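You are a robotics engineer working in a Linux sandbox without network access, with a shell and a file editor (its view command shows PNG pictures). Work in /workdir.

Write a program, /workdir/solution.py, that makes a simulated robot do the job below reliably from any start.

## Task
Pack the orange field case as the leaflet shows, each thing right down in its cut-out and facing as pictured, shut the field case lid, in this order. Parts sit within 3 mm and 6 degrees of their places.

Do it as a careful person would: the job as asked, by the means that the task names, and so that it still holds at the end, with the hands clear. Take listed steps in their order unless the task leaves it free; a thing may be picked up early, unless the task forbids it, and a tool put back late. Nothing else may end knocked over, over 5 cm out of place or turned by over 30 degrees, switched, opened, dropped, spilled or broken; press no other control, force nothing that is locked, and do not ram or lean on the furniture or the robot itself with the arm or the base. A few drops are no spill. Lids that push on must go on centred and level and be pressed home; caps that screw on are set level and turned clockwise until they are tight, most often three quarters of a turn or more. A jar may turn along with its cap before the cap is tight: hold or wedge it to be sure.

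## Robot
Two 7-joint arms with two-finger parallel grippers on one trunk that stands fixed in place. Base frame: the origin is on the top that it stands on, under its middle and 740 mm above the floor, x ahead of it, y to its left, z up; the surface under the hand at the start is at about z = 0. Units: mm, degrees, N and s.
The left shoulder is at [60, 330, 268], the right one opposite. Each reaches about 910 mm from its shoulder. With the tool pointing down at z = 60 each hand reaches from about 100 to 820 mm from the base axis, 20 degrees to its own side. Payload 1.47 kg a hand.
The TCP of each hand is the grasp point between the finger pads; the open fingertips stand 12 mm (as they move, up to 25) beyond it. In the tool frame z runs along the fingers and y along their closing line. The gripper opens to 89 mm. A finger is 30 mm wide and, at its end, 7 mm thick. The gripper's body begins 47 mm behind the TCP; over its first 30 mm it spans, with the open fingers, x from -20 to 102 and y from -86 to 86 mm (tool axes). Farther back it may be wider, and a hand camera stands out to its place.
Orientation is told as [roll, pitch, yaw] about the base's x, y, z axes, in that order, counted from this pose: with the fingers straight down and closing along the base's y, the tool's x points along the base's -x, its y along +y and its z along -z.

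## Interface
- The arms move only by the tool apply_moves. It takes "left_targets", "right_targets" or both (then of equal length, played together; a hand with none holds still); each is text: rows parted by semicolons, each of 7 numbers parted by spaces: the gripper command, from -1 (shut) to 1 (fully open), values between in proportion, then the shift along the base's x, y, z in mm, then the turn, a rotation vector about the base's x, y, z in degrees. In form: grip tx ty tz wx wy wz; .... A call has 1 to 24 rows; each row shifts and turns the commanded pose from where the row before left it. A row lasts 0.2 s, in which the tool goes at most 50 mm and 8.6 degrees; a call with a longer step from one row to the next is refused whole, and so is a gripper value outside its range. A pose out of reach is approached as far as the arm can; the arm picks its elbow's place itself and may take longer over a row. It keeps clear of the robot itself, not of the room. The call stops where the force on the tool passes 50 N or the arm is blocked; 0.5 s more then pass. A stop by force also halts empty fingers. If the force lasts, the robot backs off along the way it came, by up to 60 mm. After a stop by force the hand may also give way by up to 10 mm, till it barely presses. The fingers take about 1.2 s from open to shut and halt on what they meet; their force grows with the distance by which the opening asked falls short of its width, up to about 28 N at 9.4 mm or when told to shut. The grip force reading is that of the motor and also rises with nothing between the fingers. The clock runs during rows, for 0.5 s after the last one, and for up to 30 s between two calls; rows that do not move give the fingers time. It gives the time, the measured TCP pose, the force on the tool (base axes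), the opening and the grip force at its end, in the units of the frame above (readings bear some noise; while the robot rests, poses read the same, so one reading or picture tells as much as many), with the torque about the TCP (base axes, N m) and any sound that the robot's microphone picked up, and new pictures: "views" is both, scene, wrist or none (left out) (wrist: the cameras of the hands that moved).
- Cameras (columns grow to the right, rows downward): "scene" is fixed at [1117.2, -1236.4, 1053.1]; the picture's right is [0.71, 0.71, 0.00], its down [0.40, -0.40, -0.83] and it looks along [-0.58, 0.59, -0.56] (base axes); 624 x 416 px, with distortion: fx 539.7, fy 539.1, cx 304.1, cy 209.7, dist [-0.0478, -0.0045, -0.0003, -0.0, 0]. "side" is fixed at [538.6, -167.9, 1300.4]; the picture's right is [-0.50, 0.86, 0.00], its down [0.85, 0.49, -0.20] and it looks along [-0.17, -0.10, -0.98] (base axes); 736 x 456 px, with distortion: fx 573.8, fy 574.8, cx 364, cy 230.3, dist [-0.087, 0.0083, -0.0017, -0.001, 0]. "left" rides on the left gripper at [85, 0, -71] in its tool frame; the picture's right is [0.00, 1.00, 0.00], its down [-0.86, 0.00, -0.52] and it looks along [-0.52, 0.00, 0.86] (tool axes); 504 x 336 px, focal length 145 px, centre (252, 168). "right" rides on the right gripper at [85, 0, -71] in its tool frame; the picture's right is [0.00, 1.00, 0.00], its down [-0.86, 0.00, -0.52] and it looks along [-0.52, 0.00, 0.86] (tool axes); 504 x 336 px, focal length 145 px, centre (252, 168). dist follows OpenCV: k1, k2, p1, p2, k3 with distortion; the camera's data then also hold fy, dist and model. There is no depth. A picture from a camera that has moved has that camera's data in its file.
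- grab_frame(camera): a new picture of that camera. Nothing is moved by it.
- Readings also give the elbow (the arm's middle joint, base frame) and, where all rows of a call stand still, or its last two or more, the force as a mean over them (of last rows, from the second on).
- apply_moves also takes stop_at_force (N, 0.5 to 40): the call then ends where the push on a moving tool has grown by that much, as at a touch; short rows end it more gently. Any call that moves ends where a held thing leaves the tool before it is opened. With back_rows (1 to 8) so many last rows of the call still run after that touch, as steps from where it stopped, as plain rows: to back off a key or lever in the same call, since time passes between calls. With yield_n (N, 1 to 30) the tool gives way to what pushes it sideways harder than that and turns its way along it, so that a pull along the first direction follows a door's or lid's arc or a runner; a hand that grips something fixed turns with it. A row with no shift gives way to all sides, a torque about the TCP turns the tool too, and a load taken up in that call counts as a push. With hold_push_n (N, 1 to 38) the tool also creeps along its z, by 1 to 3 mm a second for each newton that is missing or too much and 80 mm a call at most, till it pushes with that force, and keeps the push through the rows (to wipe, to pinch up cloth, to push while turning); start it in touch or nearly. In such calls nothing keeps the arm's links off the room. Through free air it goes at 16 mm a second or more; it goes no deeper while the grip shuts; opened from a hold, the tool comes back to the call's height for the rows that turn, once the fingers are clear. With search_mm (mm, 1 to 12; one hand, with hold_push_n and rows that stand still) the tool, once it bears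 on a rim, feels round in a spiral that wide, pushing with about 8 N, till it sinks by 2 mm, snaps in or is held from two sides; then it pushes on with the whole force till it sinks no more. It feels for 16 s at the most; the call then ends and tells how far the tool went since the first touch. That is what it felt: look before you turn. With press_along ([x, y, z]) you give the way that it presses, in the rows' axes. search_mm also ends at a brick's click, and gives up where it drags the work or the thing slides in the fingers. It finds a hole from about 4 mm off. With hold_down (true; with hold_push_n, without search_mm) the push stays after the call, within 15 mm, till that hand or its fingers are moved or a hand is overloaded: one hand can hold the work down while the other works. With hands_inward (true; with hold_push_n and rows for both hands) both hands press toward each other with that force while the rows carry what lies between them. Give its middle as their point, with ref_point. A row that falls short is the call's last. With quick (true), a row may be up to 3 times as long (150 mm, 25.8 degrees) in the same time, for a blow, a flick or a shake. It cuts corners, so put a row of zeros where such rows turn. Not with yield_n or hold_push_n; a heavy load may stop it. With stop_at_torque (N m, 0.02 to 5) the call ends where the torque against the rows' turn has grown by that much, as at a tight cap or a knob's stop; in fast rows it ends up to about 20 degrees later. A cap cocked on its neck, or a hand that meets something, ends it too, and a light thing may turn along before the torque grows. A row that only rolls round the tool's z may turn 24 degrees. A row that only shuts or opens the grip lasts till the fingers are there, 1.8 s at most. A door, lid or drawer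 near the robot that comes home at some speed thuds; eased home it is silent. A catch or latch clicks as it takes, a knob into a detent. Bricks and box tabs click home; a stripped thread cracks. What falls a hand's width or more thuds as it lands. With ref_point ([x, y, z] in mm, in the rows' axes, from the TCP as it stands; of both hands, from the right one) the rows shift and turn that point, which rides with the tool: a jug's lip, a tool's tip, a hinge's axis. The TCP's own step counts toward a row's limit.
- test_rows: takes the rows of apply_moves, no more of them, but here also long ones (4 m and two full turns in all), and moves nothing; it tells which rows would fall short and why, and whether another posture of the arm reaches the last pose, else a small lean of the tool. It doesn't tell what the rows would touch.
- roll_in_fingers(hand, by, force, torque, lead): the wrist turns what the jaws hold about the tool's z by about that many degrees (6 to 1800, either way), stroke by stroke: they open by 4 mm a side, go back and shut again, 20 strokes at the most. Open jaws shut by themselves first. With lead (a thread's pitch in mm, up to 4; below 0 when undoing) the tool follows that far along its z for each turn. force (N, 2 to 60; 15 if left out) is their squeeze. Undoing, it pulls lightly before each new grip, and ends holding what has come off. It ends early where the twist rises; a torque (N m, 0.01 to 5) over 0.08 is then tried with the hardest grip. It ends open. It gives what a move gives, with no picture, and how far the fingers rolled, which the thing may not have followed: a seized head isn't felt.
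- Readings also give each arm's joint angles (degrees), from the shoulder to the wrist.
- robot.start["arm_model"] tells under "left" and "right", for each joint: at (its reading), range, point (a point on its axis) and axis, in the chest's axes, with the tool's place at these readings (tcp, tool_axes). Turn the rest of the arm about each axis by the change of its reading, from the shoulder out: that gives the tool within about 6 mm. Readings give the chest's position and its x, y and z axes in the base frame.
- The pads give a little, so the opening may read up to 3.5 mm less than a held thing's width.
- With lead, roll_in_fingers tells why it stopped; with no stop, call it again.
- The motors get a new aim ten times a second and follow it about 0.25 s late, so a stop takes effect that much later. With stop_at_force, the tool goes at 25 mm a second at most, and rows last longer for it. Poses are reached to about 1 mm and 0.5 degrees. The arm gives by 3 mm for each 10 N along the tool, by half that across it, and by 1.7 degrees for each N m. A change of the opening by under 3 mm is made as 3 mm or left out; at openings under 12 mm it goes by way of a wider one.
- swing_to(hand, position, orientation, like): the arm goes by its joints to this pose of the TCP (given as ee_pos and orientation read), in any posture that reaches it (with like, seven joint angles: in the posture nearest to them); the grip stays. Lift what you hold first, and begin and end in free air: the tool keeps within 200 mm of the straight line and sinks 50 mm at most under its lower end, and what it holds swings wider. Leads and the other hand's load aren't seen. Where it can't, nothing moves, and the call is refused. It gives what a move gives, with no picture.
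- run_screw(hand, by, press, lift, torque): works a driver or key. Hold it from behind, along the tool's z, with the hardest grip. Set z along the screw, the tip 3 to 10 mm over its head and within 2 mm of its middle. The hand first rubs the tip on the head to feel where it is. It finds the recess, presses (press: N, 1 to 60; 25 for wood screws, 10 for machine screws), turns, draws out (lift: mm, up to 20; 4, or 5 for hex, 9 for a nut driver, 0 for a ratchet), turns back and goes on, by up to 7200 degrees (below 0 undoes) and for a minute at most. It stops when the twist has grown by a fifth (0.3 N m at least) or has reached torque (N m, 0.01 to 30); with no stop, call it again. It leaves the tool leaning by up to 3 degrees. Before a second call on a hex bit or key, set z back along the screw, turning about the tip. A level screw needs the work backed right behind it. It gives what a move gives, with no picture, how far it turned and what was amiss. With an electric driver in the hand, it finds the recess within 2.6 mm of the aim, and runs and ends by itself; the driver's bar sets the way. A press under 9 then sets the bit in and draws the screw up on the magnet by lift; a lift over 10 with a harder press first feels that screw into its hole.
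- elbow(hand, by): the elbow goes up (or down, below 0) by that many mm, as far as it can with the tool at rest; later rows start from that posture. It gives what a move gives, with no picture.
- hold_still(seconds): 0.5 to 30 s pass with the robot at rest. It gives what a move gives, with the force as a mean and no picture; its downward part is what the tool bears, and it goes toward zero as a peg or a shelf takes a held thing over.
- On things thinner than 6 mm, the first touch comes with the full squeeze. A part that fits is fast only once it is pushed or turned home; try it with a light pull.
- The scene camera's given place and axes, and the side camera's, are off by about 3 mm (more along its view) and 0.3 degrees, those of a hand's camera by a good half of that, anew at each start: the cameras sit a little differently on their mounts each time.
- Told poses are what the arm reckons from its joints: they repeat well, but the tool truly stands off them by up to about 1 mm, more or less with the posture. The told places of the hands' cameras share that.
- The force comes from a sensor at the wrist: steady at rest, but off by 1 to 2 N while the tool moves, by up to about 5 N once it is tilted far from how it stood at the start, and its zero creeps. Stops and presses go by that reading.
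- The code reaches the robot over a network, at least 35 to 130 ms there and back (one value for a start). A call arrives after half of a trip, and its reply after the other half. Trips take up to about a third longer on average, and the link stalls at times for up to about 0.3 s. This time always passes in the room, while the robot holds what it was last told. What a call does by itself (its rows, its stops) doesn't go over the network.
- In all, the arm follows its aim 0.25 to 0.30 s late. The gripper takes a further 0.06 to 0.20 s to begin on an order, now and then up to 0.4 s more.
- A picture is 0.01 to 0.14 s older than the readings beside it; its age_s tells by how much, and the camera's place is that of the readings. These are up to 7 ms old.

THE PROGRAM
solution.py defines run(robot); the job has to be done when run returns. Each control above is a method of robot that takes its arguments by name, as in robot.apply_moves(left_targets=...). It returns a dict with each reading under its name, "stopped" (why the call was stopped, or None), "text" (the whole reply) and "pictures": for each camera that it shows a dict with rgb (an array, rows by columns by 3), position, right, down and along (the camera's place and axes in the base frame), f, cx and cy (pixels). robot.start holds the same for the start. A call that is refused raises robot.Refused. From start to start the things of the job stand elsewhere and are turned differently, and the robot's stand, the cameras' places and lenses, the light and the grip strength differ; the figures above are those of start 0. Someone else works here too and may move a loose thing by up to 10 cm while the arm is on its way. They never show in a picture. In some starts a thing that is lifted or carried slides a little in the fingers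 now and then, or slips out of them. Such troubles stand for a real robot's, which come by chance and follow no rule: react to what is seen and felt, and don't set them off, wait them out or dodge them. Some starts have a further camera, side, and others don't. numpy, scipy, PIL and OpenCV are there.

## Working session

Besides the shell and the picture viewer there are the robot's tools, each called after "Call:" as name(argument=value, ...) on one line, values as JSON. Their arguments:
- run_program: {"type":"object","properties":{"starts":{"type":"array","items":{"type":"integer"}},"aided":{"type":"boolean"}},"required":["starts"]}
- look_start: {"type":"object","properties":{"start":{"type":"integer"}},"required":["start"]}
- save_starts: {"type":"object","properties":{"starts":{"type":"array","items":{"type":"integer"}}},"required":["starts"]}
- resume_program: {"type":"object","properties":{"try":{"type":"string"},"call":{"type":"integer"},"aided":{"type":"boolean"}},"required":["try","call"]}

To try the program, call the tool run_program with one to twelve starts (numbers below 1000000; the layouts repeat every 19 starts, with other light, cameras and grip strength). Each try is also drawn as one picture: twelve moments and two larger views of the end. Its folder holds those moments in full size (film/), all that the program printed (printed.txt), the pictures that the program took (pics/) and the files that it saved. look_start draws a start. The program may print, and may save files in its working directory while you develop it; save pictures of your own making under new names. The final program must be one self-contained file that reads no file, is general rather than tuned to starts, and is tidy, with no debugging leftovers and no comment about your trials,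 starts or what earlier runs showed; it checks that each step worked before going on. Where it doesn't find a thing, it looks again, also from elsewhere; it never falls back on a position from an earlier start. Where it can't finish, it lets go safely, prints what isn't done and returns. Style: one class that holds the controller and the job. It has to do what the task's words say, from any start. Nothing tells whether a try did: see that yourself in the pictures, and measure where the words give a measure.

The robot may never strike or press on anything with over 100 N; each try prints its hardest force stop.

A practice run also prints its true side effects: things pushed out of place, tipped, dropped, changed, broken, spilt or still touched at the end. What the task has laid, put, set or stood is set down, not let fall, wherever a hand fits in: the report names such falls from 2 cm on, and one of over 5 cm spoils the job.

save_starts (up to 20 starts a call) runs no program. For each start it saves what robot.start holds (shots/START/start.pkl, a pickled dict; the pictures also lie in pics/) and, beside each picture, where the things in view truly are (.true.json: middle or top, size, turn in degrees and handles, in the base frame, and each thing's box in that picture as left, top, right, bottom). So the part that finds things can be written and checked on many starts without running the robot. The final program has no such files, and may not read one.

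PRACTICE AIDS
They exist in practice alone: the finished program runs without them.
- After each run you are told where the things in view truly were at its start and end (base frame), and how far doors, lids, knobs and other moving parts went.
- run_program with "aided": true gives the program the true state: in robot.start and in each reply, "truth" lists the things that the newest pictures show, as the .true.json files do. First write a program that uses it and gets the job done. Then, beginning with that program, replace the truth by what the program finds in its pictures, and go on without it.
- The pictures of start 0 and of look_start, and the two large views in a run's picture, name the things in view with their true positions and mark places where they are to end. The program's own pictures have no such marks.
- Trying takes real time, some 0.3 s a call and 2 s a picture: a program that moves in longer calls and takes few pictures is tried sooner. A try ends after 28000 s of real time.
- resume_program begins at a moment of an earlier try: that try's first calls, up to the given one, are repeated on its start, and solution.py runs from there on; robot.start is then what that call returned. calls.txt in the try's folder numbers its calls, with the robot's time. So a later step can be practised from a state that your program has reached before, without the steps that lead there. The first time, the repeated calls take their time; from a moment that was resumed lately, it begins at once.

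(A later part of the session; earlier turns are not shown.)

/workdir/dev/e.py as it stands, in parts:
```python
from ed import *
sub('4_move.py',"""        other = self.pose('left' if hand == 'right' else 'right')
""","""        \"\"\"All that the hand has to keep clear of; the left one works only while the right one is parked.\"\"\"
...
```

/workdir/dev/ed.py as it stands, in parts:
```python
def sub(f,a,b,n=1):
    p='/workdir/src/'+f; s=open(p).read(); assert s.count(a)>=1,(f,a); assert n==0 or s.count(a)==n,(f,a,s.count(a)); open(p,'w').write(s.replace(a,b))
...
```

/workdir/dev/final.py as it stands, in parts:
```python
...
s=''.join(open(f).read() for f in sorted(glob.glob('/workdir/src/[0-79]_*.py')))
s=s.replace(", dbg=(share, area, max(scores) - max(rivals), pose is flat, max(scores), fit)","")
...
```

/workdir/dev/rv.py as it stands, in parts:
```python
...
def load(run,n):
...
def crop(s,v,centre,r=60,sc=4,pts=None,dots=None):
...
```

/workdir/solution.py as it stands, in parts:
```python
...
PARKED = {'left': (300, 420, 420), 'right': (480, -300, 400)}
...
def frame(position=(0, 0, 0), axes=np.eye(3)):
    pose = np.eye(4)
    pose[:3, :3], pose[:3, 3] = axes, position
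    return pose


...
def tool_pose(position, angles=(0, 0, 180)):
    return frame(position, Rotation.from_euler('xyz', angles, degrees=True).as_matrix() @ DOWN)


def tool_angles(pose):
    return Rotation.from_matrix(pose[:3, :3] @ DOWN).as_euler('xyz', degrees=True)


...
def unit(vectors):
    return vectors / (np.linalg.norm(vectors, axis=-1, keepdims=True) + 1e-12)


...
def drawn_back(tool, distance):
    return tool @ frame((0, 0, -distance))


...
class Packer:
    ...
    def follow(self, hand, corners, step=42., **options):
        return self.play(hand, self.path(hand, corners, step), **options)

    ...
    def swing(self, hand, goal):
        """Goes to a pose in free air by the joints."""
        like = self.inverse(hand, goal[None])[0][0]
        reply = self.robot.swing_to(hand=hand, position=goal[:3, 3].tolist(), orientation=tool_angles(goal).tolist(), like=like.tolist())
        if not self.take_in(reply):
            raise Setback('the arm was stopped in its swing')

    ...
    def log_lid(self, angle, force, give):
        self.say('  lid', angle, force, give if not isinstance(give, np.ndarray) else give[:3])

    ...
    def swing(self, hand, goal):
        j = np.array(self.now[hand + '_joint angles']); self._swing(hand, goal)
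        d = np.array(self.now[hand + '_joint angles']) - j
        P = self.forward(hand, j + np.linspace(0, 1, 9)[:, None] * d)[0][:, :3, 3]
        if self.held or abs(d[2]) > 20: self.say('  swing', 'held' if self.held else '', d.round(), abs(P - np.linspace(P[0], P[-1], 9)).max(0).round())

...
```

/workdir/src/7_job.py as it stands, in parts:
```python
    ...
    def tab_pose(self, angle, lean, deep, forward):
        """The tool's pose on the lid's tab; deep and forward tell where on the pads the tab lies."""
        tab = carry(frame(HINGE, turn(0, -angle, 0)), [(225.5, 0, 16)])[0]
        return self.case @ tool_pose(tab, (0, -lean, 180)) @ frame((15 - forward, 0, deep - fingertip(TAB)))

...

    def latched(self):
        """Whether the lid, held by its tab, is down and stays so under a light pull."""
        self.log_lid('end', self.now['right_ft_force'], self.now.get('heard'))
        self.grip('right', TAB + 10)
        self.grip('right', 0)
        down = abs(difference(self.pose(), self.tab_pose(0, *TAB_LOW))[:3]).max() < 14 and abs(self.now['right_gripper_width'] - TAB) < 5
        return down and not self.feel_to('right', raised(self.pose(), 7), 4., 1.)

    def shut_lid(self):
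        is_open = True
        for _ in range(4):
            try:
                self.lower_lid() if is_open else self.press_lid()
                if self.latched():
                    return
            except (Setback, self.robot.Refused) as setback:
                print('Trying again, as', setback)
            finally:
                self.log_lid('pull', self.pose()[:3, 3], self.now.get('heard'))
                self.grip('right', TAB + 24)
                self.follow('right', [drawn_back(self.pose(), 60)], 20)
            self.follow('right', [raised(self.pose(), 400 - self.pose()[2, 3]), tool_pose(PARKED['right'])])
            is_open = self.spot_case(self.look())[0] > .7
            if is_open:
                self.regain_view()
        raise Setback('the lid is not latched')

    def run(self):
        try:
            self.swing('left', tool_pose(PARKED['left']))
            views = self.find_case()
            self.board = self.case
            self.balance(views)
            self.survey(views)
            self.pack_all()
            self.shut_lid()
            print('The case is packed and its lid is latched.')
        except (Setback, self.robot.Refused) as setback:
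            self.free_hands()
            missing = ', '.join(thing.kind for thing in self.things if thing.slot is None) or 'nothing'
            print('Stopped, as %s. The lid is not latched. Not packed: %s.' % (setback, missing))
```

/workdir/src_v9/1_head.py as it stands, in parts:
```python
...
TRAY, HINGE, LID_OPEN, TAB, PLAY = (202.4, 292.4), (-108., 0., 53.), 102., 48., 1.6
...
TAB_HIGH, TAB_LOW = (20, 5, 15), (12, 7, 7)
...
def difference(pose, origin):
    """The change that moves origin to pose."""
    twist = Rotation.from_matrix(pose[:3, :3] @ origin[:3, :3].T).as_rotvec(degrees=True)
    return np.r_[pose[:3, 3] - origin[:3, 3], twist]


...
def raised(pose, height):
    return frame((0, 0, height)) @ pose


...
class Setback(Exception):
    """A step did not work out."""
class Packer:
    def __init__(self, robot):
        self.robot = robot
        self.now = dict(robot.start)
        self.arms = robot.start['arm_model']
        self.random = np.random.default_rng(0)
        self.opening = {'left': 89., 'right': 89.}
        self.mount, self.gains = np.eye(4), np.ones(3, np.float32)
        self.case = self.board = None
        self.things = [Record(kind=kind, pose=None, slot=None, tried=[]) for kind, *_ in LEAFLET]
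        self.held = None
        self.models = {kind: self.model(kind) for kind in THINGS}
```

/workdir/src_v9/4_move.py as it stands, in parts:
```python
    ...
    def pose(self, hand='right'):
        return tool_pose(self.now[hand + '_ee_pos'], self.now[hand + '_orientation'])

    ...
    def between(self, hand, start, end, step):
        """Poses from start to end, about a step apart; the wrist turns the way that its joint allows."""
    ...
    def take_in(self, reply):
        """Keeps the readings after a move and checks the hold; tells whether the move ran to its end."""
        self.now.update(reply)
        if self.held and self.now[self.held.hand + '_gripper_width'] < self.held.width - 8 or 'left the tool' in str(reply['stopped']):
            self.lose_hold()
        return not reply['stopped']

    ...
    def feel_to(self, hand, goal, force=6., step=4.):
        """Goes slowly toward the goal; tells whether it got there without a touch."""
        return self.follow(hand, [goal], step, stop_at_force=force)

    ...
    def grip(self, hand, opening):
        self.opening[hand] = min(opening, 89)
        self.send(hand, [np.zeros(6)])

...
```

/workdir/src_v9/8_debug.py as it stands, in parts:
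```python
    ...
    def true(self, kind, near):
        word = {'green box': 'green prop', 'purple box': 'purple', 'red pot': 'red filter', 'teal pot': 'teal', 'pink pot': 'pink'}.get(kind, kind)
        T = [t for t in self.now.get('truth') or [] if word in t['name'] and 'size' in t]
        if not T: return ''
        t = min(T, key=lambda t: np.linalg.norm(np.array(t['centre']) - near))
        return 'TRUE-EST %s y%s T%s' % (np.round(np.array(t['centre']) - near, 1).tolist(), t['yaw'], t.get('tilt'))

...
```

```bash
cd /workdir/dev; cat > e4.py <<'EOF'
from ed import *
between('7_job.py','    def latched(self):','    def shut_lid', '''    def latched(self):
        """Whether the lid, held by its tab, is down and has just clicked, or else stays down under a light pull."""
        self.log_lid('end', self.now['right_ft_force'], self.heard)
        down = abs(difference(self.pose(), self.tab_pose(0, *TAB_LOW))[:3]).max() < 14
        if down and 'click' in self.heard:
            return True
        self.grip('right', TAB + 10)
        self.grip('right', 0)
        return down and abs(self.now['right_gripper_width'] - TAB) < 5 and not self.feel_to('right', raised(self.pose(), 7), 4., 1.)

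''')
sub('7_job.py',"raise Setback('the lid is not latched')","raise Setback('the catch was neither heard nor felt to take')")
sub('7_job.py','''            missing = ', '.join(thing.kind for thing in self.things if thing.slot is None) or 'nothing'
            print('Stopped, as %s. The lid is not latched. Not packed: %s.' % (setback, missing))''','''            left = ['packing a ' + thing.kind for thing in self.things if thing.slot is None] + ['latching the lid']
            print('Stopped, as %s. Not done: %s.' % (setback, ', '.join(left)))''')
sub('4_move.py','''        self.now.update(reply)
        if self.held and''','''        self.now.update(reply)
        self.heard = str(reply.get('heard'))
        if self.held and''')
sub('1_head.py','''        self.held = None
        self.models''','''        self.held, self.heard = None, ''
        self.models''')
EOF
python e4.py; cd ..; cat src/9_tail.py; python dev/final.py; python -m py_compile solution.py; sed -n '/def model(self/,/def case_solids/p' solution.py
```

```text
def run(robot):
    Packer(robot).run()
unused def __init__
1572 lines; longest 140 over 140: 0
    def model(self, kind):
        size, walls, marks = THINGS[kind]
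        model = Record(half=np.divide(size, 2), colour=marks[0][0], walls=walls, marks=marks, round=kind.endswith('pot'),
                       parts=PARTS.get(kind))
        border = outline(*size[:2], True, 8, 0)[0] if model.round else lattice([-1, 1], [-1, 1], [0]) * model.half
        model.corners = np.concatenate([border + (0, 0, side * model.half[2]) for side in (-1, 1)])
        flips = [turn(0, 0, 0), turn(180, 0, 0)]
        model.lookalikes = [flip @ turn(0, 0, yaw) for flip in flips for yaw in (range(0, 180, 30) if model.round else (0, 180))]
        two_ways = kind == 'hub' or kind.endswith('box')
        model.equals = [turn(0, 0, yaw) for yaw in (range(0, 360, 15) if model.round else (0, 180) if two_ways else (0,))]
        lying = [(0, 90, 0)] if model.round else [(90, 0, 0), (-90, 0, 0), (0, 90, 0), (0, -90, 0)]
        model.rests = [turn(*vector) for vector in [(0, 0, 0)] + lying]
        self.add_skin(model)
        self.add_top(model)
        self.add_grasps(model)
        return model

    def add_skin(self, model):
        """Points all over the thing, with their normals, areas and colours."""
        size, parts = 2 * model.half, []
        step = np.sqrt(size @ np.roll(size, 1) / 300)
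        for normal in np.r_[np.eye(3), -np.eye(3)]:
            counts = np.where(normal, 1, np.ceil(size / step / (.6 if normal[2] > 0 or model.parts and normal[2] == 0 else 1))).astype(int)
            face = lattice(*[(np.arange(n) + .5) * 2 / n - 1 for n in counts]) + normal
            face += self.random.uniform(-.5, .5, face.shape) / counts * (normal == 0)
            area, outward = np.prod(np.where(normal, 1, size / counts)), np.tile(normal, (len(face), 1))
            if model.round and normal[2]:
                face, outward = (part[np.hypot(*face[:, :2].T) < 1] for part in (face, outward))
            elif model.round:
                outward = unit(face * (1, 1, 0))
                face[:, :2], area = outward[:, :2], area * np.pi / 4
            parts.append((face * model.half, outward, np.full(len(face), area)))
        model.points, model.normals, model.areas = (np.concatenate(part) for part in zip(*parts))
        model.points[:, 2] = np.minimum(model.points[:, 2], model.marks[0][3])
        model.palette = list(dict.fromkeys(mark[0] for mark in model.marks))
        model.colours = np.zeros(len(model.points), int)
        known = model.normals[:, 2] <= 0
        if model.parts:
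            known = self.carve(model, known)
        for mark in model.marks:
            on_mark = (model.normals[:, 2] > 0) & self.covers(mark, model.points)
            known[on_mark], model.colours[on_mark], model.points[on_mark, 2] = True, model.palette.index(mark[0]), mark[3]
        skin = model.points, model.normals, model.areas, model.colours
        model.points, model.normals, model.areas, model.colours = (part[known] for part in skin)

    @staticmethod
    def carve(model, chosen):
        """Moves the chosen points in, onto the outermost of the thing's parts; tells which of them meet one near by."""
        points, normals, known = model.points, model.normals, np.zeros(len(chosen), bool)
        reach = abs(normals) @ model.half - 9
        for colour, middle, size in model.parts:
            for mirrored in np.multiply(middle, [(1, 1, 1), (1, -1, 1)]):
                out = normals @ mirrored + abs(normals) @ size / 2
                hit = chosen & (out > reach) & (2 * abs(points - mirrored) * (normals == 0) < size).all(1)
                known[hit], reach[hit], model.colours[hit] = True, out[hit], model.palette.index(colour)
        model.points = np.where((normals != 0) & known[:, None], normals * reach[:, None], points)
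        return known

    def add_top(self, model):
        """The outlines on the thing's top and around its plain faces, and the top's pattern of light and dark marks."""
        patches = [(frame((x, y, z), turn(0, 0, angle or 0)), length, width, angle is None, min(k, 1))
                   for k, (colour, x, y, z, length, width, angle) in enumerate(model.marks) if colour != 'text']
        body = frame((0, 0, (model.marks[0][3] - model.half[2]) / 2))
        for axes in [] if model.round or model.parts else model.rests[1:] + [turn(180, 0, 0)]:
            length, width, depth = abs(2 * (model.half + body[:3, 3]) @ axes)
            patches.append((body @ frame(axes=axes) @ frame((0, 0, depth / 2)), length - .5, width - .5, False, 0))
        parts = []
        for pose, length, width, disc, marked in patches:
            points, normals = outline(length, width, disc, 3, 2.5)
            parts.append((carry(pose, points), aim(pose, normals), np.tile(pose[:3, 2], (len(points), 1)), np.full(len(points), marked)))
        model.edges = [np.concatenate(part) for part in zip(*parts)]
        xs, ys = (np.arange(-half, half + 1) for half in np.ceil(model.half[:2] * (.85 if model.round else 1)))
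        model.face = lattice(xs, ys, [model.marks[-1][3]]).reshape(len(xs), len(ys), 3)
        pattern = sum(self.covers(mark, model.face) * (-1. if mark[0] in ('black', 'red') else 1.) for mark in model.marks[1:])
        model.pattern = cv2.GaussianBlur(np.float32(pattern), (0, 0), 1)[3:-3, 3:-3]

    def add_grasps(self, model):
        """Tool poses in the thing's frame: square to a face or slanting over an edge, in the middle or near an end."""
        grasps, half = [], model.half
        for across in [1] if model.round else np.flatnonzero(half < 38):
            plane = np.delete(np.eye(3), across, 0)
            lengthwise = plane[(plane @ half).argmax()]
            for angle in np.add.outer((0, 90, 180, 270), (0, 20, 38, 52, 70)).ravel():
                out = np.round((np.cos(np.radians(angle)), np.sin(np.radians(angle))), 9) @ plane
                depth, reach = abs(out) @ half, lengthwise @ half - 18
                tip = np.sign(out) * np.maximum(13.5 - half, 0) if angle % 90 else out * (depth - np.clip(2 * depth - 23, 12, 18))
                for shift in (0, -reach, reach) if reach > 12 and abs(out @ lengthwise) < .9 else (0,):
                    for closing in np.outer((1, -1), np.eye(3)[across]):
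                        axes = np.c_[np.cross(out, closing), closing, -out]
                        tool = frame(tip + shift * lengthwise + out * fingertip(2 * half[across]), axes)
                        if self.gaps(carry(tool, self.body_points()), [(np.eye(4), half)]).min() > 6:
                            grasps.append((tool, 2 * half[across], abs(shift) / 20 + (0, 0, 2)[across] + 2 * (half[across] > 30),
                                           out[2] == 1 and shift == 0 and half[across] < 30))
        model.grasps, model.widths, model.dislike, model.inserting = (np.array(part) for part in zip(*grasps))

    @staticmethod
    def covers(mark, points):
        _, x, y, _, length, width, angle = mark
        local = abs((points - (x, y, 0)) @ turn(0, 0, angle or 0))[..., :2] / (length / 2, width / 2)
        return np.linalg.norm(local, 2 if angle is None else np.inf, axis=-1) < 1

    def place(self, slot):
        """The pose of the thing that sits in this cut-out."""
        kind, x, y, yaw = LEAFLET[slot]
        return self.case @ frame((x, y, FLOOR + self.models[kind].half[2]), turn(0, 0, yaw))

    def case_edges(self):
        """The tray's inner rim and the rims of the cut-outs, each point with its cut-out's number or -1."""
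        points, normals = outline(*TRAY, False, 5, 12)
        parts = [(points + (0, 0, RIM), normals, np.full(len(points), -1))]
        for slot, (kind, x, y, yaw) in enumerate(LEAFLET):
            model = self.models[kind]
            points, normals = outline(*(2 * model.half[:2] + PLAY), model.round, 5, 4)
            pose = frame((x, y, FOAM), turn(0, 0, yaw))
            parts.append((carry(pose, points), aim(pose, normals), np.full(len(points), slot)))
        return [np.concatenate(part) for part in zip(*parts)]

    def case_solids(self):
```

```bash
cd /workdir; ls; ls -la *.png /tmp/*.png 2>/dev/null | grep -i "leaf" ; ls start0/pics; python - <<'EOF'
import json,glob
f=sorted(glob.glob('/workdir/shots/*/pics/*scene*.true.json'))[0]
print(f)
d=json.load(open(f))
for t in (d if isinstance(d,list) else d.get('things',d)): print(json.dumps(t)[:420])
EOF
```

```text
__pycache__
dev
final_v9.py
pics
runs
shots
solution.py
src
src_v6
src_v7
src_v8
src_v8a
src_v8b
src_v9
start0
000_left.json
000_left.png
000_right.json
000_right.png
000_scene.json
000_scene.png
000_side.json
000_side.png
/workdir/shots/0/pics/000_scene.true.json
{"name": "folded travel drone", "centre": [225.0, -525.0, 28.0], "size": [120.0, 55.0, 38.0], "yaw": 90.0, "tilt": 0, "foot_top_z": [9.0, 47.0], "box": [239, 269, 280, 303]}
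{"name": "spare flight pack", "centre": [304.0, -606.0, 27.0], "size": [19.0, 74.0, 35.0], "yaw": -77.0, "tilt": 0, "foot_top_z": [9.0, 44.0], "box": [242, 302, 269, 326]}
{"name": "spare flight pack", "centre": [325.0, -553.0, 27.0], "size": [19.0, 74.0, 35.0], "yaw": 90.0, "tilt": 0, "foot_top_z": [9.0, 44.0], "box": [264, 296, 287, 321]}
{"name": "spare flight pack", "centre": [325.0, -501.0, 27.0], "size": [19.0, 74.0, 35.0], "yaw": 90.0, "tilt": 0, "foot_top_z": [9.0, 44.0], "box": [278, 287, 301, 311]}
{"name": "spare flight pack", "centre": [325.0, -449.0, 27.0], "size": [19.0, 74.0, 35.0], "yaw": 90.0, "tilt": 0, "foot_top_z": [9.0, 44.0], "box": [291, 277, 314, 302]}
{"name": "green propeller box", "centre": [215.0, 15.0, 28.0], "size": [104.0, 22.0, 37.0], "yaw": 90.0, "tilt": 0, "foot_top_z": [9.0, 46.0], "box": [363, 197, 388, 220]}
{"name": "purple propeller box", "centre": [270.0, 15.0, 28.0], "size": [104.0, 22.0, 37.0], "yaw": 90.0, "tilt": 0, "foot_top_z": [9.0, 46.0], "box": [377, 203, 401, 227]}
{"name": "white action camera", "centre": [481.0, 74.0, 25.0], "size": [44.0, 28.0, 41.0], "yaw": 9.0, "tilt": 15, "foot_top_z": [0.0, 51.0], "box": [443, 226, 462, 244]}
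{"name": "yellow cell checker", "centre": [344.0, 70.0, 27.0], "size": [52.0, 26.0, 36.0], "yaw": 29.0, "tilt": 0, "foot_top_z": [9.0, 45.0], "box": [408, 210, 426, 225]}
{"name": "red filter pot", "centre": [327.0, -46.0, 28.0], "size": [28.0, 28.0, 38.0], "yaw": 5.0, "tilt": 0, "foot_top_z": [9.0, 47.0], "box": [387, 222, 396, 236]}
{"name": "teal filter pot", "centre": [265.0, 139.0, 28.0], "size": [28.0, 28.0, 38.0], "yaw": 138.0, "tilt": 0, "foot_top_z": [9.0, 47.0], "box": [405, 194, 414, 206]}
{"name": "pink filter pot", "centre": [480.0, -90.0, 19.0], "size": [28.0, 28.0, 38.0], "yaw": 75.0, "tilt": 0, "foot_top_z": [0.0, 38.0], "box": [417, 251, 428, 266]}
{"name": "silver charging hub", "centre": [443.0, -462.0, 27.0], "size": [96.0, 22.0, 36.0], "yaw": 149.0, "tilt": 0, "foot_top_z": [9.0, 45.0], "box": [322, 296, 340, 331]}
{"name": "field case lid", "centre": [168.0, -250.0, 156.0], "handles": [[150.0, -250.0, 266.0]], "moves": "turns", "axis": [0.0, -1.0, 0.0], "pivot": [212.0, -250.0, 53.0], "now": 102.0, "shut_open": [0.0, 102.0], "box": [269, 154, 353, 254]}
```

View /workdir/start0/pics/000_side.png

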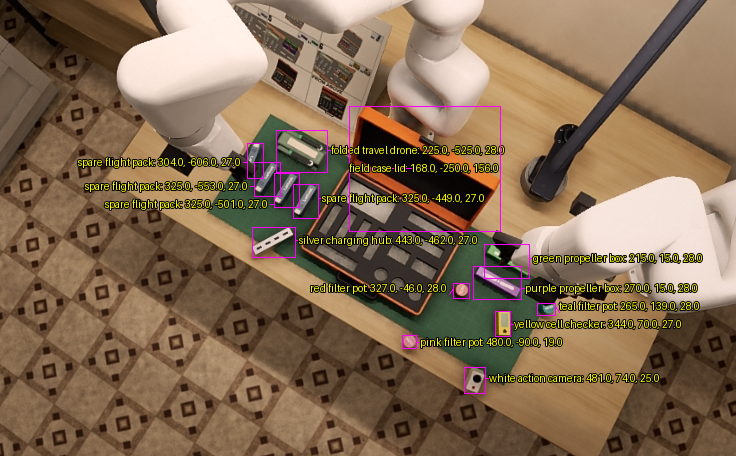

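```bash
cd /workdir; ls pics | head -30; for r in runs/002* runs/003* runs/004*; do echo $r; ls $r $r/pics | tr '\n' ' ' | cut -c1-700; echo; done; grep -il "leaf" dev/*.py; ls /tmp/*.png | head -40
```

```text
runs/002_start2
runs/002_start2: pics  runs/002_start2/pics: 000_left.json 000_left.png 000_right.json 000_right.png 000_scene.json 000_scene.png 000_side.json 000_side.png 

runs/003_start3
runs/003_start3: calls.txt film film.png p001_right.pkl p002_right.pkl p003_right.pkl p004_right.pkl p005_right.pkl p006_right.pkl p007_right.pkl p008_scene.pkl p009_side.pkl p010_right.pkl p011_right.pkl pics printed.txt solution.py  runs/003_start3/pics: 000_left.json 000_left.png 000_right.json 000_right.png 000_scene.json 000_scene.png 000_side.json 000_side.png 004_right.json 004_right.png 006_right.json 006_right.png 008_right.json 008_right.png 012_right.json 012_right.png 014_right.json 014_right.png 018_right.json 018_right.png 020_right.json 020_right.png 021_scene.json 021_scene.png 022_side.json 022_side.png 025_right.json 025_right.png 027_right.json 027_right.png 

runs/004_start3
runs/004_start3: calls.txt film film.png p001_right_140_0.pkl p002_right_140_-135.pkl p003_right_230_-135.pkl p004_right_230_0.pkl p005_right_230_100.pkl p006_right_140_100.pkl p007_right_120_100.pkl p008_right_120_0.pkl p009_right_120_-135.pkl p010_right_290_0.pkl p011_right_290_100.pkl p012_right.pkl p013_right.pkl p014_right.pkl p015_right.pkl p016_right.pkl p017_right.pkl p018_right.pkl pics printed.txt solution.py  runs/004_start3/pics: 000_left.json 000_left.png 000_right.json 000_right.png 000_scene.json 000_scene.png 000_side.json 000_side.png 008_right.json 008_right.png 010_right.json 010_right.png 012_right.json 012_right.png 015_right.json 015_right.png 017_right.json 017_right.p

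dev/c1.py
dev/hack2.py
dev/p2.py
dev/p6.py
dev/q3.py
dev/q6.py
dev/t10.py
dev/t11.py
dev/tl.py
/tmp/a.png
/tmp/b.png
/tmp/h1.png
/tmp/h2.png
/tmp/h3.png
/tmp/h6.png
/tmp/m0.png
/tmp/m1.png
/tmp/m2.png
```

```bash
cd /workdir; python - <<'EOF'
from PIL import Image
import glob
fs=sorted(glob.glob('runs/003_start3/pics/0[0-2]*_right.png'))[1:]
print(fs)
M=Image.new('RGB',(336*3,224*3))
for i,f in enumerate(fs[:9]): M.paste(Image.open(f).resize((336,224)),(336*(i%3),224*(i//3)))
M.save('/tmp/lf.png')
EOF
```

```text
['runs/003_start3/pics/004_right.png', 'runs/003_start3/pics/006_right.png', 'runs/003_start3/pics/008_right.png', 'runs/003_start3/pics/012_right.png', 'runs/003_start3/pics/014_right.png', 'runs/003_start3/pics/018_right.png', 'runs/003_start3/pics/020_right.png', 'runs/003_start3/pics/025_right.png', 'runs/003_start3/pics/027_right.png']
```

View /tmp/lf.png

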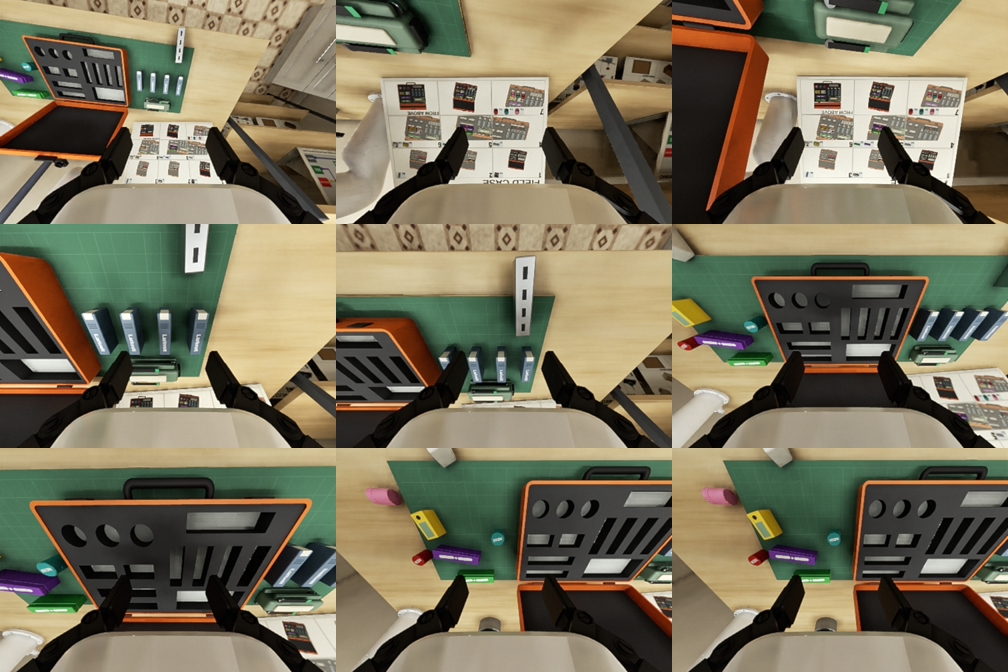

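```bash
cd /workdir; python - <<'EOF'
from PIL import Image
import glob
fs=sorted(glob.glob('runs/004_start3/pics/*_right.png'))[-7:]+sorted(glob.glob('runs/005_start2/pics/*_right.png'))[1:3]
print(fs)
M=Image.new('RGB',(336*3,224*3))
for i,f in enumerate(fs[:9]): M.paste(Image.open(f).resize((336,224)),(336*(i%3),224*(i//3)))
M.save('/tmp/lf.png')
EOF
```

```text
['runs/004_start3/pics/037_right.png', 'runs/004_start3/pics/039_right.png', 'runs/004_start3/pics/042_right.png', 'runs/004_start3/pics/044_right.png', 'runs/004_start3/pics/046_right.png', 'runs/004_start3/pics/049_right.png', 'runs/004_start3/pics/051_right.png', 'runs/005_start2/pics/005_right.png', 'runs/005_start2/pics/007_right.png']
```

View /tmp/lf.png

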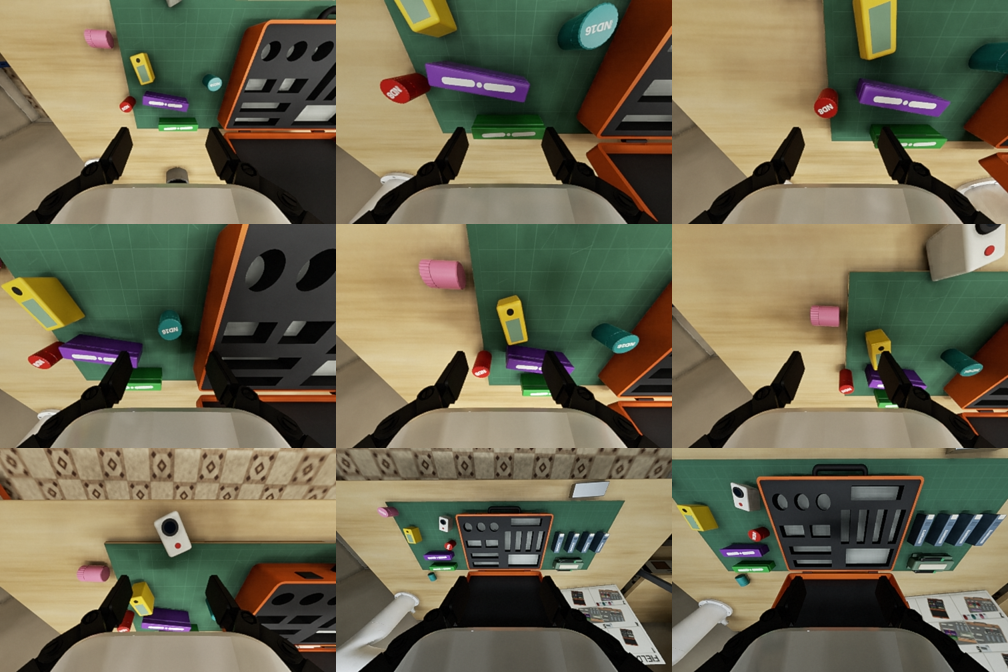

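```bash
cd /workdir; python - <<'EOF'
from PIL import Image
im=Image.open('runs/003_start3/pics/006_right.png').crop((60,105,330,285)).rotate(180).resize((1080,720),Image.LANCZOS); im.save('/tmp/lf.png')
EOF
cat runs/003_start3/pics/006_right.json; grep -l leaflet shots/*/pics/*.true.json | head -3; python - <<'EOF'
import json,glob
n=0
for f in sorted(glob.glob('/workdir/shots/*/pics/*.true.json')):
    for t in json.load(open(f)):
        if 'leaflet' in t['name'] and n<3: print(f,t); n+=1
EOF
sed -n 1,60p runs/003_start3/solution.py | grep -n "go\|look" | head
```

```text
{"position": [415.7, -689.3, 179.7], "right": [0.1182, -0.993, 0.0054], "down": [-0.4062, -0.0434, 0.9127], "along": [-0.9062, -0.11, -0.4085], "f": 144.8, "cx": 252.0, "cy": 168.0, "age_s": 0.045}shots/2006/pics/000_left.true.json
shots/2006/pics/000_right.true.json
shots/2006/pics/000_scene.true.json
17:    def go(s,h,p,R=None,step=40,ang=8,grip=None,**kw):
29:        print(h,'go',np.round(p,1),'err',np.round(q-p,1),np.round(Rot.from_matrix(Q@R.T).as_rotvec(degrees=True),1),'J',s.st[h+'_joint angles'],'F',s.st[h+'_ft_force'])
44:    x.go(h,[450,-560,350],Rz(90)@R0)
45:    o=x.go(h,[450,-560,350],Rz(187)@R0)
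51:        x.go(h,c+fr*170+lg*lat+[0,0,170],R)
53:    x.go(h,[450,-560,300],Rz(187)@R0)
54:    x.go(h,[420,-560,100],Rz(180)@R0); x.pic(h)
55:    x.go(h,[500,-560,100],Rz(180)@R0); x.pic(h)
56:    x.go(h,[500,-560,170],Rz(180)@R0)
57:    x.go(h,[440,-250,170],Rz(180)@R0); x.pic(h)Traceback (most recent call last):
  File "<stdin>", line 5, in <module>
TypeError: string indices must be integers, not 'str'
```

View /tmp/lf.png

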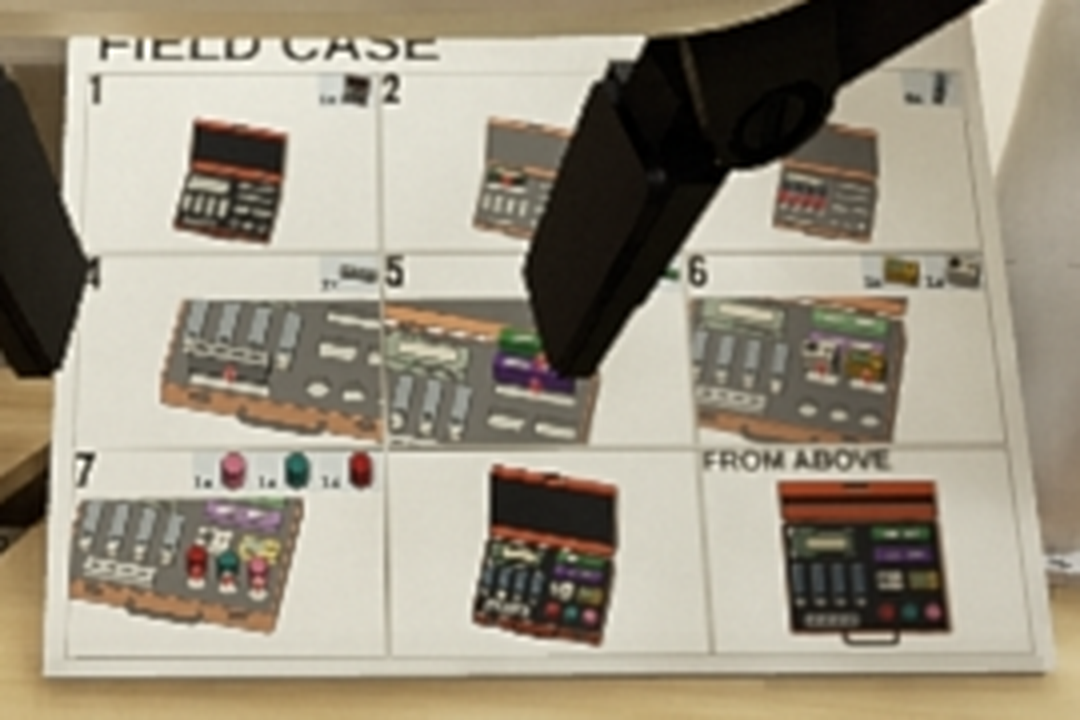

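```bash
cd /workdir; cp solution.py final_v10.py; python - <<'EOF'
import json,numpy as np
c=json.load(open('runs/003_start3/pics/006_right.json')); P=np.array(c['position']); R=np.array([c['right'],c['down'],c['along']])
ray=lambda u,v: np.array([((330-u/4)-252)/c['f'],((285-v/4)-168)/c['f'],1])@R
hit=lambda r,z: P+r*(z-P[2])/r[2]
a,b=hit(ray(45,675),2),hit(ray(1055,668),2); print(a,b)
m=np.array([96,-620,133.]); n=np.cross(b-a,m-a); n/=np.linalg.norm(n); n*=np.sign(n[0]); print('n',n)
for name,u,v in (('thumbs',297,468),('pots7',227,570),('above',910,610),('mid',550,360)):
    r=ray(u,v); print(name,(P+r*((a-P)@n)/(r@n)).round())
EOF
```

```text
[ 244.22741917 -823.32565406    2.        ] [ 192.52120604 -402.57863026    2.        ]
n [0.72544871 0.08915145 0.68247797]
thumbs [ 170. -726.   68.]
pots7 [ 206. -753.   34.]
above [ 183. -457.   20.]
mid [ 116. -605.  110.]
```

```bash
cd /workdir; grep -h -o '{"name": "field case leaflet[^}]*}' shots/*/pics/*.true.json | sort | uniq -c | sort -rn | head -3; python - <<'EOF'
import json,glob
for f in sorted(glob.glob('/workdir/shots/3/pics/*.true.json'))+sorted(glob.glob('/workdir/shots/2006/pics/*.true.json'))[:1]:
    d=json.load(open(f))
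    print(f,type(d), list(d)[:5] if isinstance(d,dict) else '')
    for t in d['things']:
        if 'leaflet' in t['name']: print(t)
EOF
```

```text
      1 {"name": "field case leaflet", "centre": [96.0, -620.0, 133.0], "size": [420.0, 193.0, 265.0], "yaw": 102.0, "tilt": 0, "foot_top_z": [0.0, 265.0], "box": [55, 110, 240, 291]}
      1 {"name": "field case leaflet", "centre": [96.0, -620.0, 133.0], "size": [420.0, 193.0, 265.0], "yaw": 102.0, "tilt": 0, "foot_top_z": [0.0, 265.0], "box": [54, 0, 301, 69]}
      1 {"name": "field case leaflet", "centre": [96.0, -620.0, 133.0], "size": [420.0, 193.0, 265.0], "yaw": 102.0, "tilt": 0, "foot_top_z": [0.0, 265.0], "box": [287, 58, 417, 163]}
/workdir/shots/3/pics/000_left.true.json <class 'dict'> ['time_s', 'things']
{'name': 'field case leaflet', 'centre': [125.0, -623.0, 133.0], 'size': [420.0, 193.0, 265.0], 'yaw': 97.0, 'tilt': 0, 'foot_top_z': [0.0, 265.0], 'box': [0, 0, 115, 82]}
/workdir/shots/3/pics/000_right.true.json <class 'dict'> ['time_s', 'things']
{'name': 'field case leaflet', 'centre': [125.0, -623.0, 133.0], 'size': [420.0, 193.0, 265.0], 'yaw': 97.0, 'tilt': 0, 'foot_top_z': [0.0, 265.0], 'box': [57, 0, 299, 60]}
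/workdir/shots/3/pics/000_scene.true.json <class 'dict'> ['time_s', 'things']
{'name': 'field case leaflet', 'centre': [125.0, -623.0, 133.0], 'size': [420.0, 193.0, 265.0], 'yaw': 97.0, 'tilt': 0, 'foot_top_z': [0.0, 265.0], 'box': [277, 32, 402, 150]}
/workdir/shots/3/pics/000_side.true.json <class 'dict'> ['time_s', 'things']
{'name': 'field case leaflet', 'centre': [125.0, -623.0, 133.0], 'size': [420.0, 193.0, 265.0], 'yaw': 97.0, 'tilt': 0, 'foot_top_z': [0.0, 265.0], 'box': [146, 37, 337, 155]}
/workdir/shots/2006/pics/000_left.true.json <class 'dict'> ['time_s', 'things']
{'name': 'field case leaflet', 'centre': [83.0, -624.0, 133.0], 'size': [420.0, 193.0, 265.0], 'yaw': 76.0, 'tilt': 0, 'foot_top_z': [0.0, 265.0], 'box': [0, 0, 97, 77]}
```

```bash
cd /workdir; cat > dev/hack5.py <<'EOF'

    def run(self):
        self.swing('left', tool_pose(PARKED['left']))
        self.swing('right', tool_pose((480, -600, 300)))
        self.grip('right', 0)
        a, b, m = np.array([244.2, -823.3, 2]), np.array([192.5, -402.6, 2]), np.array([125, -623, 133.])
        n = unit(np.cross(b - a, m - a)); n *= np.sign(n[0]); side = unit(b - a); up = np.cross(n, side); up *= np.sign(up[2])
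        P = np.array([415.7, -689.3, 179.7])
        for k, (s, h) in enumerate(((95, 85), (365, 35))):
            spot = a + s * side + h * up
            x = -up if k else -up
            z = unit(-n + (0, 0, -.45)); y = unit(np.cross(z, x)); x = np.cross(y, z)
            for off in (0, 25):
                tool = frame(spot + (75 - off) * up + 40 * n, np.c_[x, y, z])
                self.follow('right', [raised(drawn_back(tool, 80), 40)], 30)
                r = self.feel_to('right', tool, 4., 5.); print(r, self.pose()[:3, 3].round(), tool_angles(self.pose()).round())
                self.robot.grab_frame(camera='right')
                self.follow('right', [raised(drawn_back(self.pose(), 80), 40)], 30)
            break

EOF
(cat src/[0-8]_*.py dev/hack5.py; echo; cat src/9_tail.py) > solution.py; python -m py_compile solution.py
```

```text
(no output)
```

Call:
run_program(starts=[3], aided=true)

```text
start 3: the program ran to its end; ended at 28 s after 11 calls; force stops 0; side effects: none; picture: runs/041_start3/film.png
truly, at the start (base frame, mm): folded travel drone middle [325.0, -525.0, 28.0], turned 90.0 degrees; spare flight pack middle [425.0, -605.0, 27.0], turned 90.0 degrees; spare flight pack middle [425.0, -553.0, 27.0], turned 90.0 degrees; spare flight pack middle [425.0, -501.0, 27.0], turned 90.0 degrees; spare flight pack middle [425.0, -449.0, 27.0], turned 90.0 degrees; green propeller box middle [315.0, 15.0, 28.0], turned 90.0 degrees; purple propeller box middle [385.0, 47.0, 28.0], turned -101.0 degrees; white action camera middle [577.0, 37.0, 26.0], turned -154.0 degrees; yellow cell checker middle [456.0, 91.0, 27.0], turned 16.0 degrees; red filter pot middle [377.0, 139.0, 28.0], turned 120.0 degrees; teal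 filter pot middle [430.0, -52.0, 28.0], turned 104.0 degrees; pink filter pot middle [506.0, 170.0, 14.0], turned -3.0 degrees; silver charging hub middle [555.0, -584.0, 27.0], turned -176.0 degrees; field case lid middle [268.0, -250.0, 156.0], turned to 102.0 degrees (shut 0.0, open 102.0); field case leaflet middle [125.0, -623.0, 133.0], turned 97.0 degrees
truly, at the end (base frame, mm): folded travel drone middle [325.0, -525.0, 28.0], turned 90.0 degrees; spare flight pack middle [425.0, -605.0, 27.0], turned 90.0 degrees; spare flight pack middle [425.0, -553.0, 27.0], turned 90.0 degrees; spare flight pack middle [425.0, -501.0, 27.0], turned 90.0 degrees; spare flight pack middle [425.0, -449.0, 27.0], turned 90.0 degrees; green propeller box middle [315.0, 15.0, 28.0], turned 90.0 degrees; purple propeller box middle [385.0, 47.0, 28.0], turned -101.0 degrees; white action camera middle [577.0, 37.0, 26.0], turned -154.0 degrees; yellow cell checker middle [456.0, 91.0, 27.0], turned 16.0 degrees; red filter pot middle [377.0, 139.0, 28.0], turned 120.0 degrees; teal filter pot middle [430.0, -52.0, 28.0], turned 104.0 degrees; pink filter pot middle [506.0, 170.0, 14.0], turned -3.0 degrees; silver charging hub middle [555.0, -584.0, 27.0], turned -176.0 degrees; field case lid middle [268.0, -250.0, 156.0], turned to 102.0 degrees (shut 0.0, open 102.0); field case leaflet middle [120.0, -623.0, 133.0], turned 96.0 degrees
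truly, parts that move: field case lid turns from 0 (shut) to 102 (open) degrees: 102 at the start, 102 to 102 on the way, 102 at the end
False [ 177. -735.  160.] [  -0.  -38. -173.]
True [ 187. -736.  135.] [  -0.  -38. -173.]
```

```bash
cd /workdir; cp final_v10.py solution.py; python - <<'EOF'
from PIL import Image
import glob
fs=sorted(glob.glob('runs/041_start3/pics/*_right.png'))[1:]; print(fs)
M=Image.new('RGB',(1008,1000))
for i,f in enumerate(fs[:2]): M.paste(Image.open(f).crop((84,30,420,196)).rotate(180).resize((1008,498),Image.LANCZOS),(0,500*i))
M.save('/tmp/lf.png')
EOF
```

```text
['runs/041_start3/pics/008_right.png', 'runs/041_start3/pics/013_right.png']
```

View /tmp/lf.png

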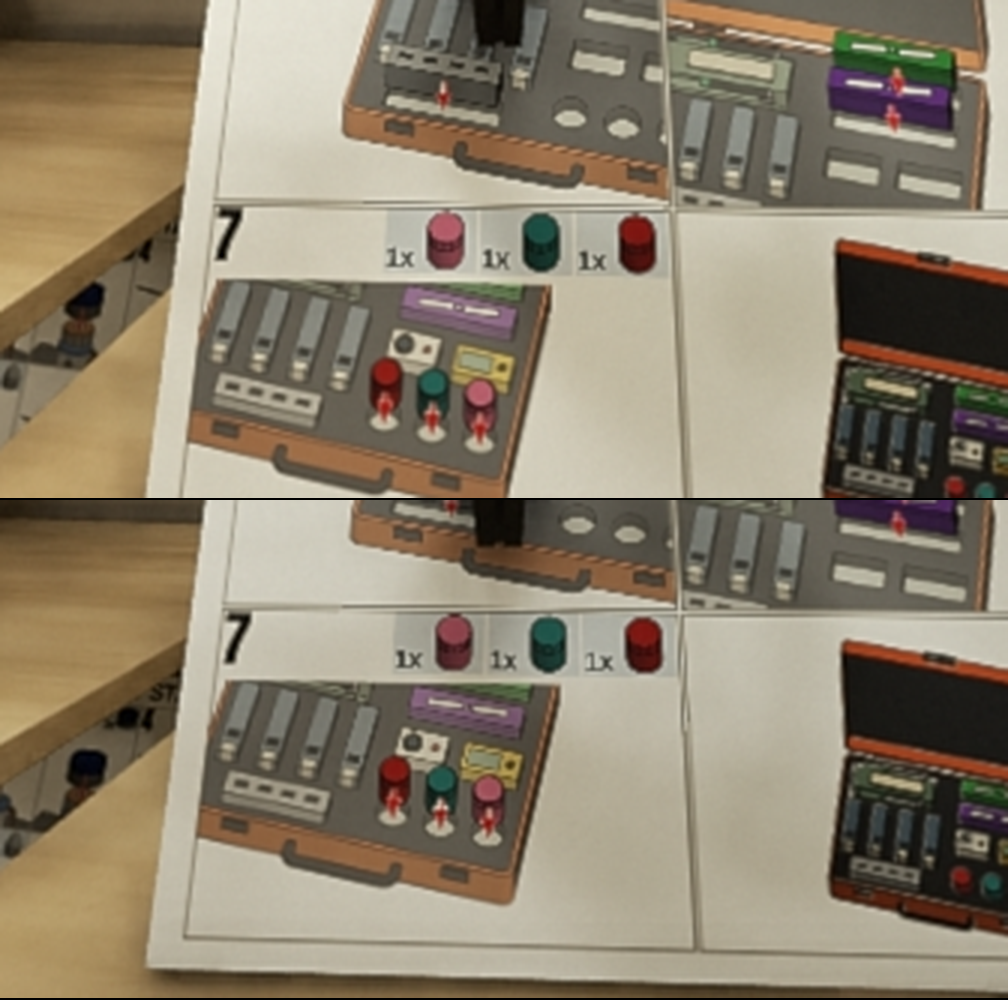

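```bash
cd /workdir; python dev/final.py; cmp solution.py final_v10.py && md5sum solution.py; rm -rf src_v10; cp -r src src_v10
```

```text
unused def __init__
1572 lines; longest 140 over 140: 0
8dc46b06f8f6e2a2d27c146f37359117  solution.py
```

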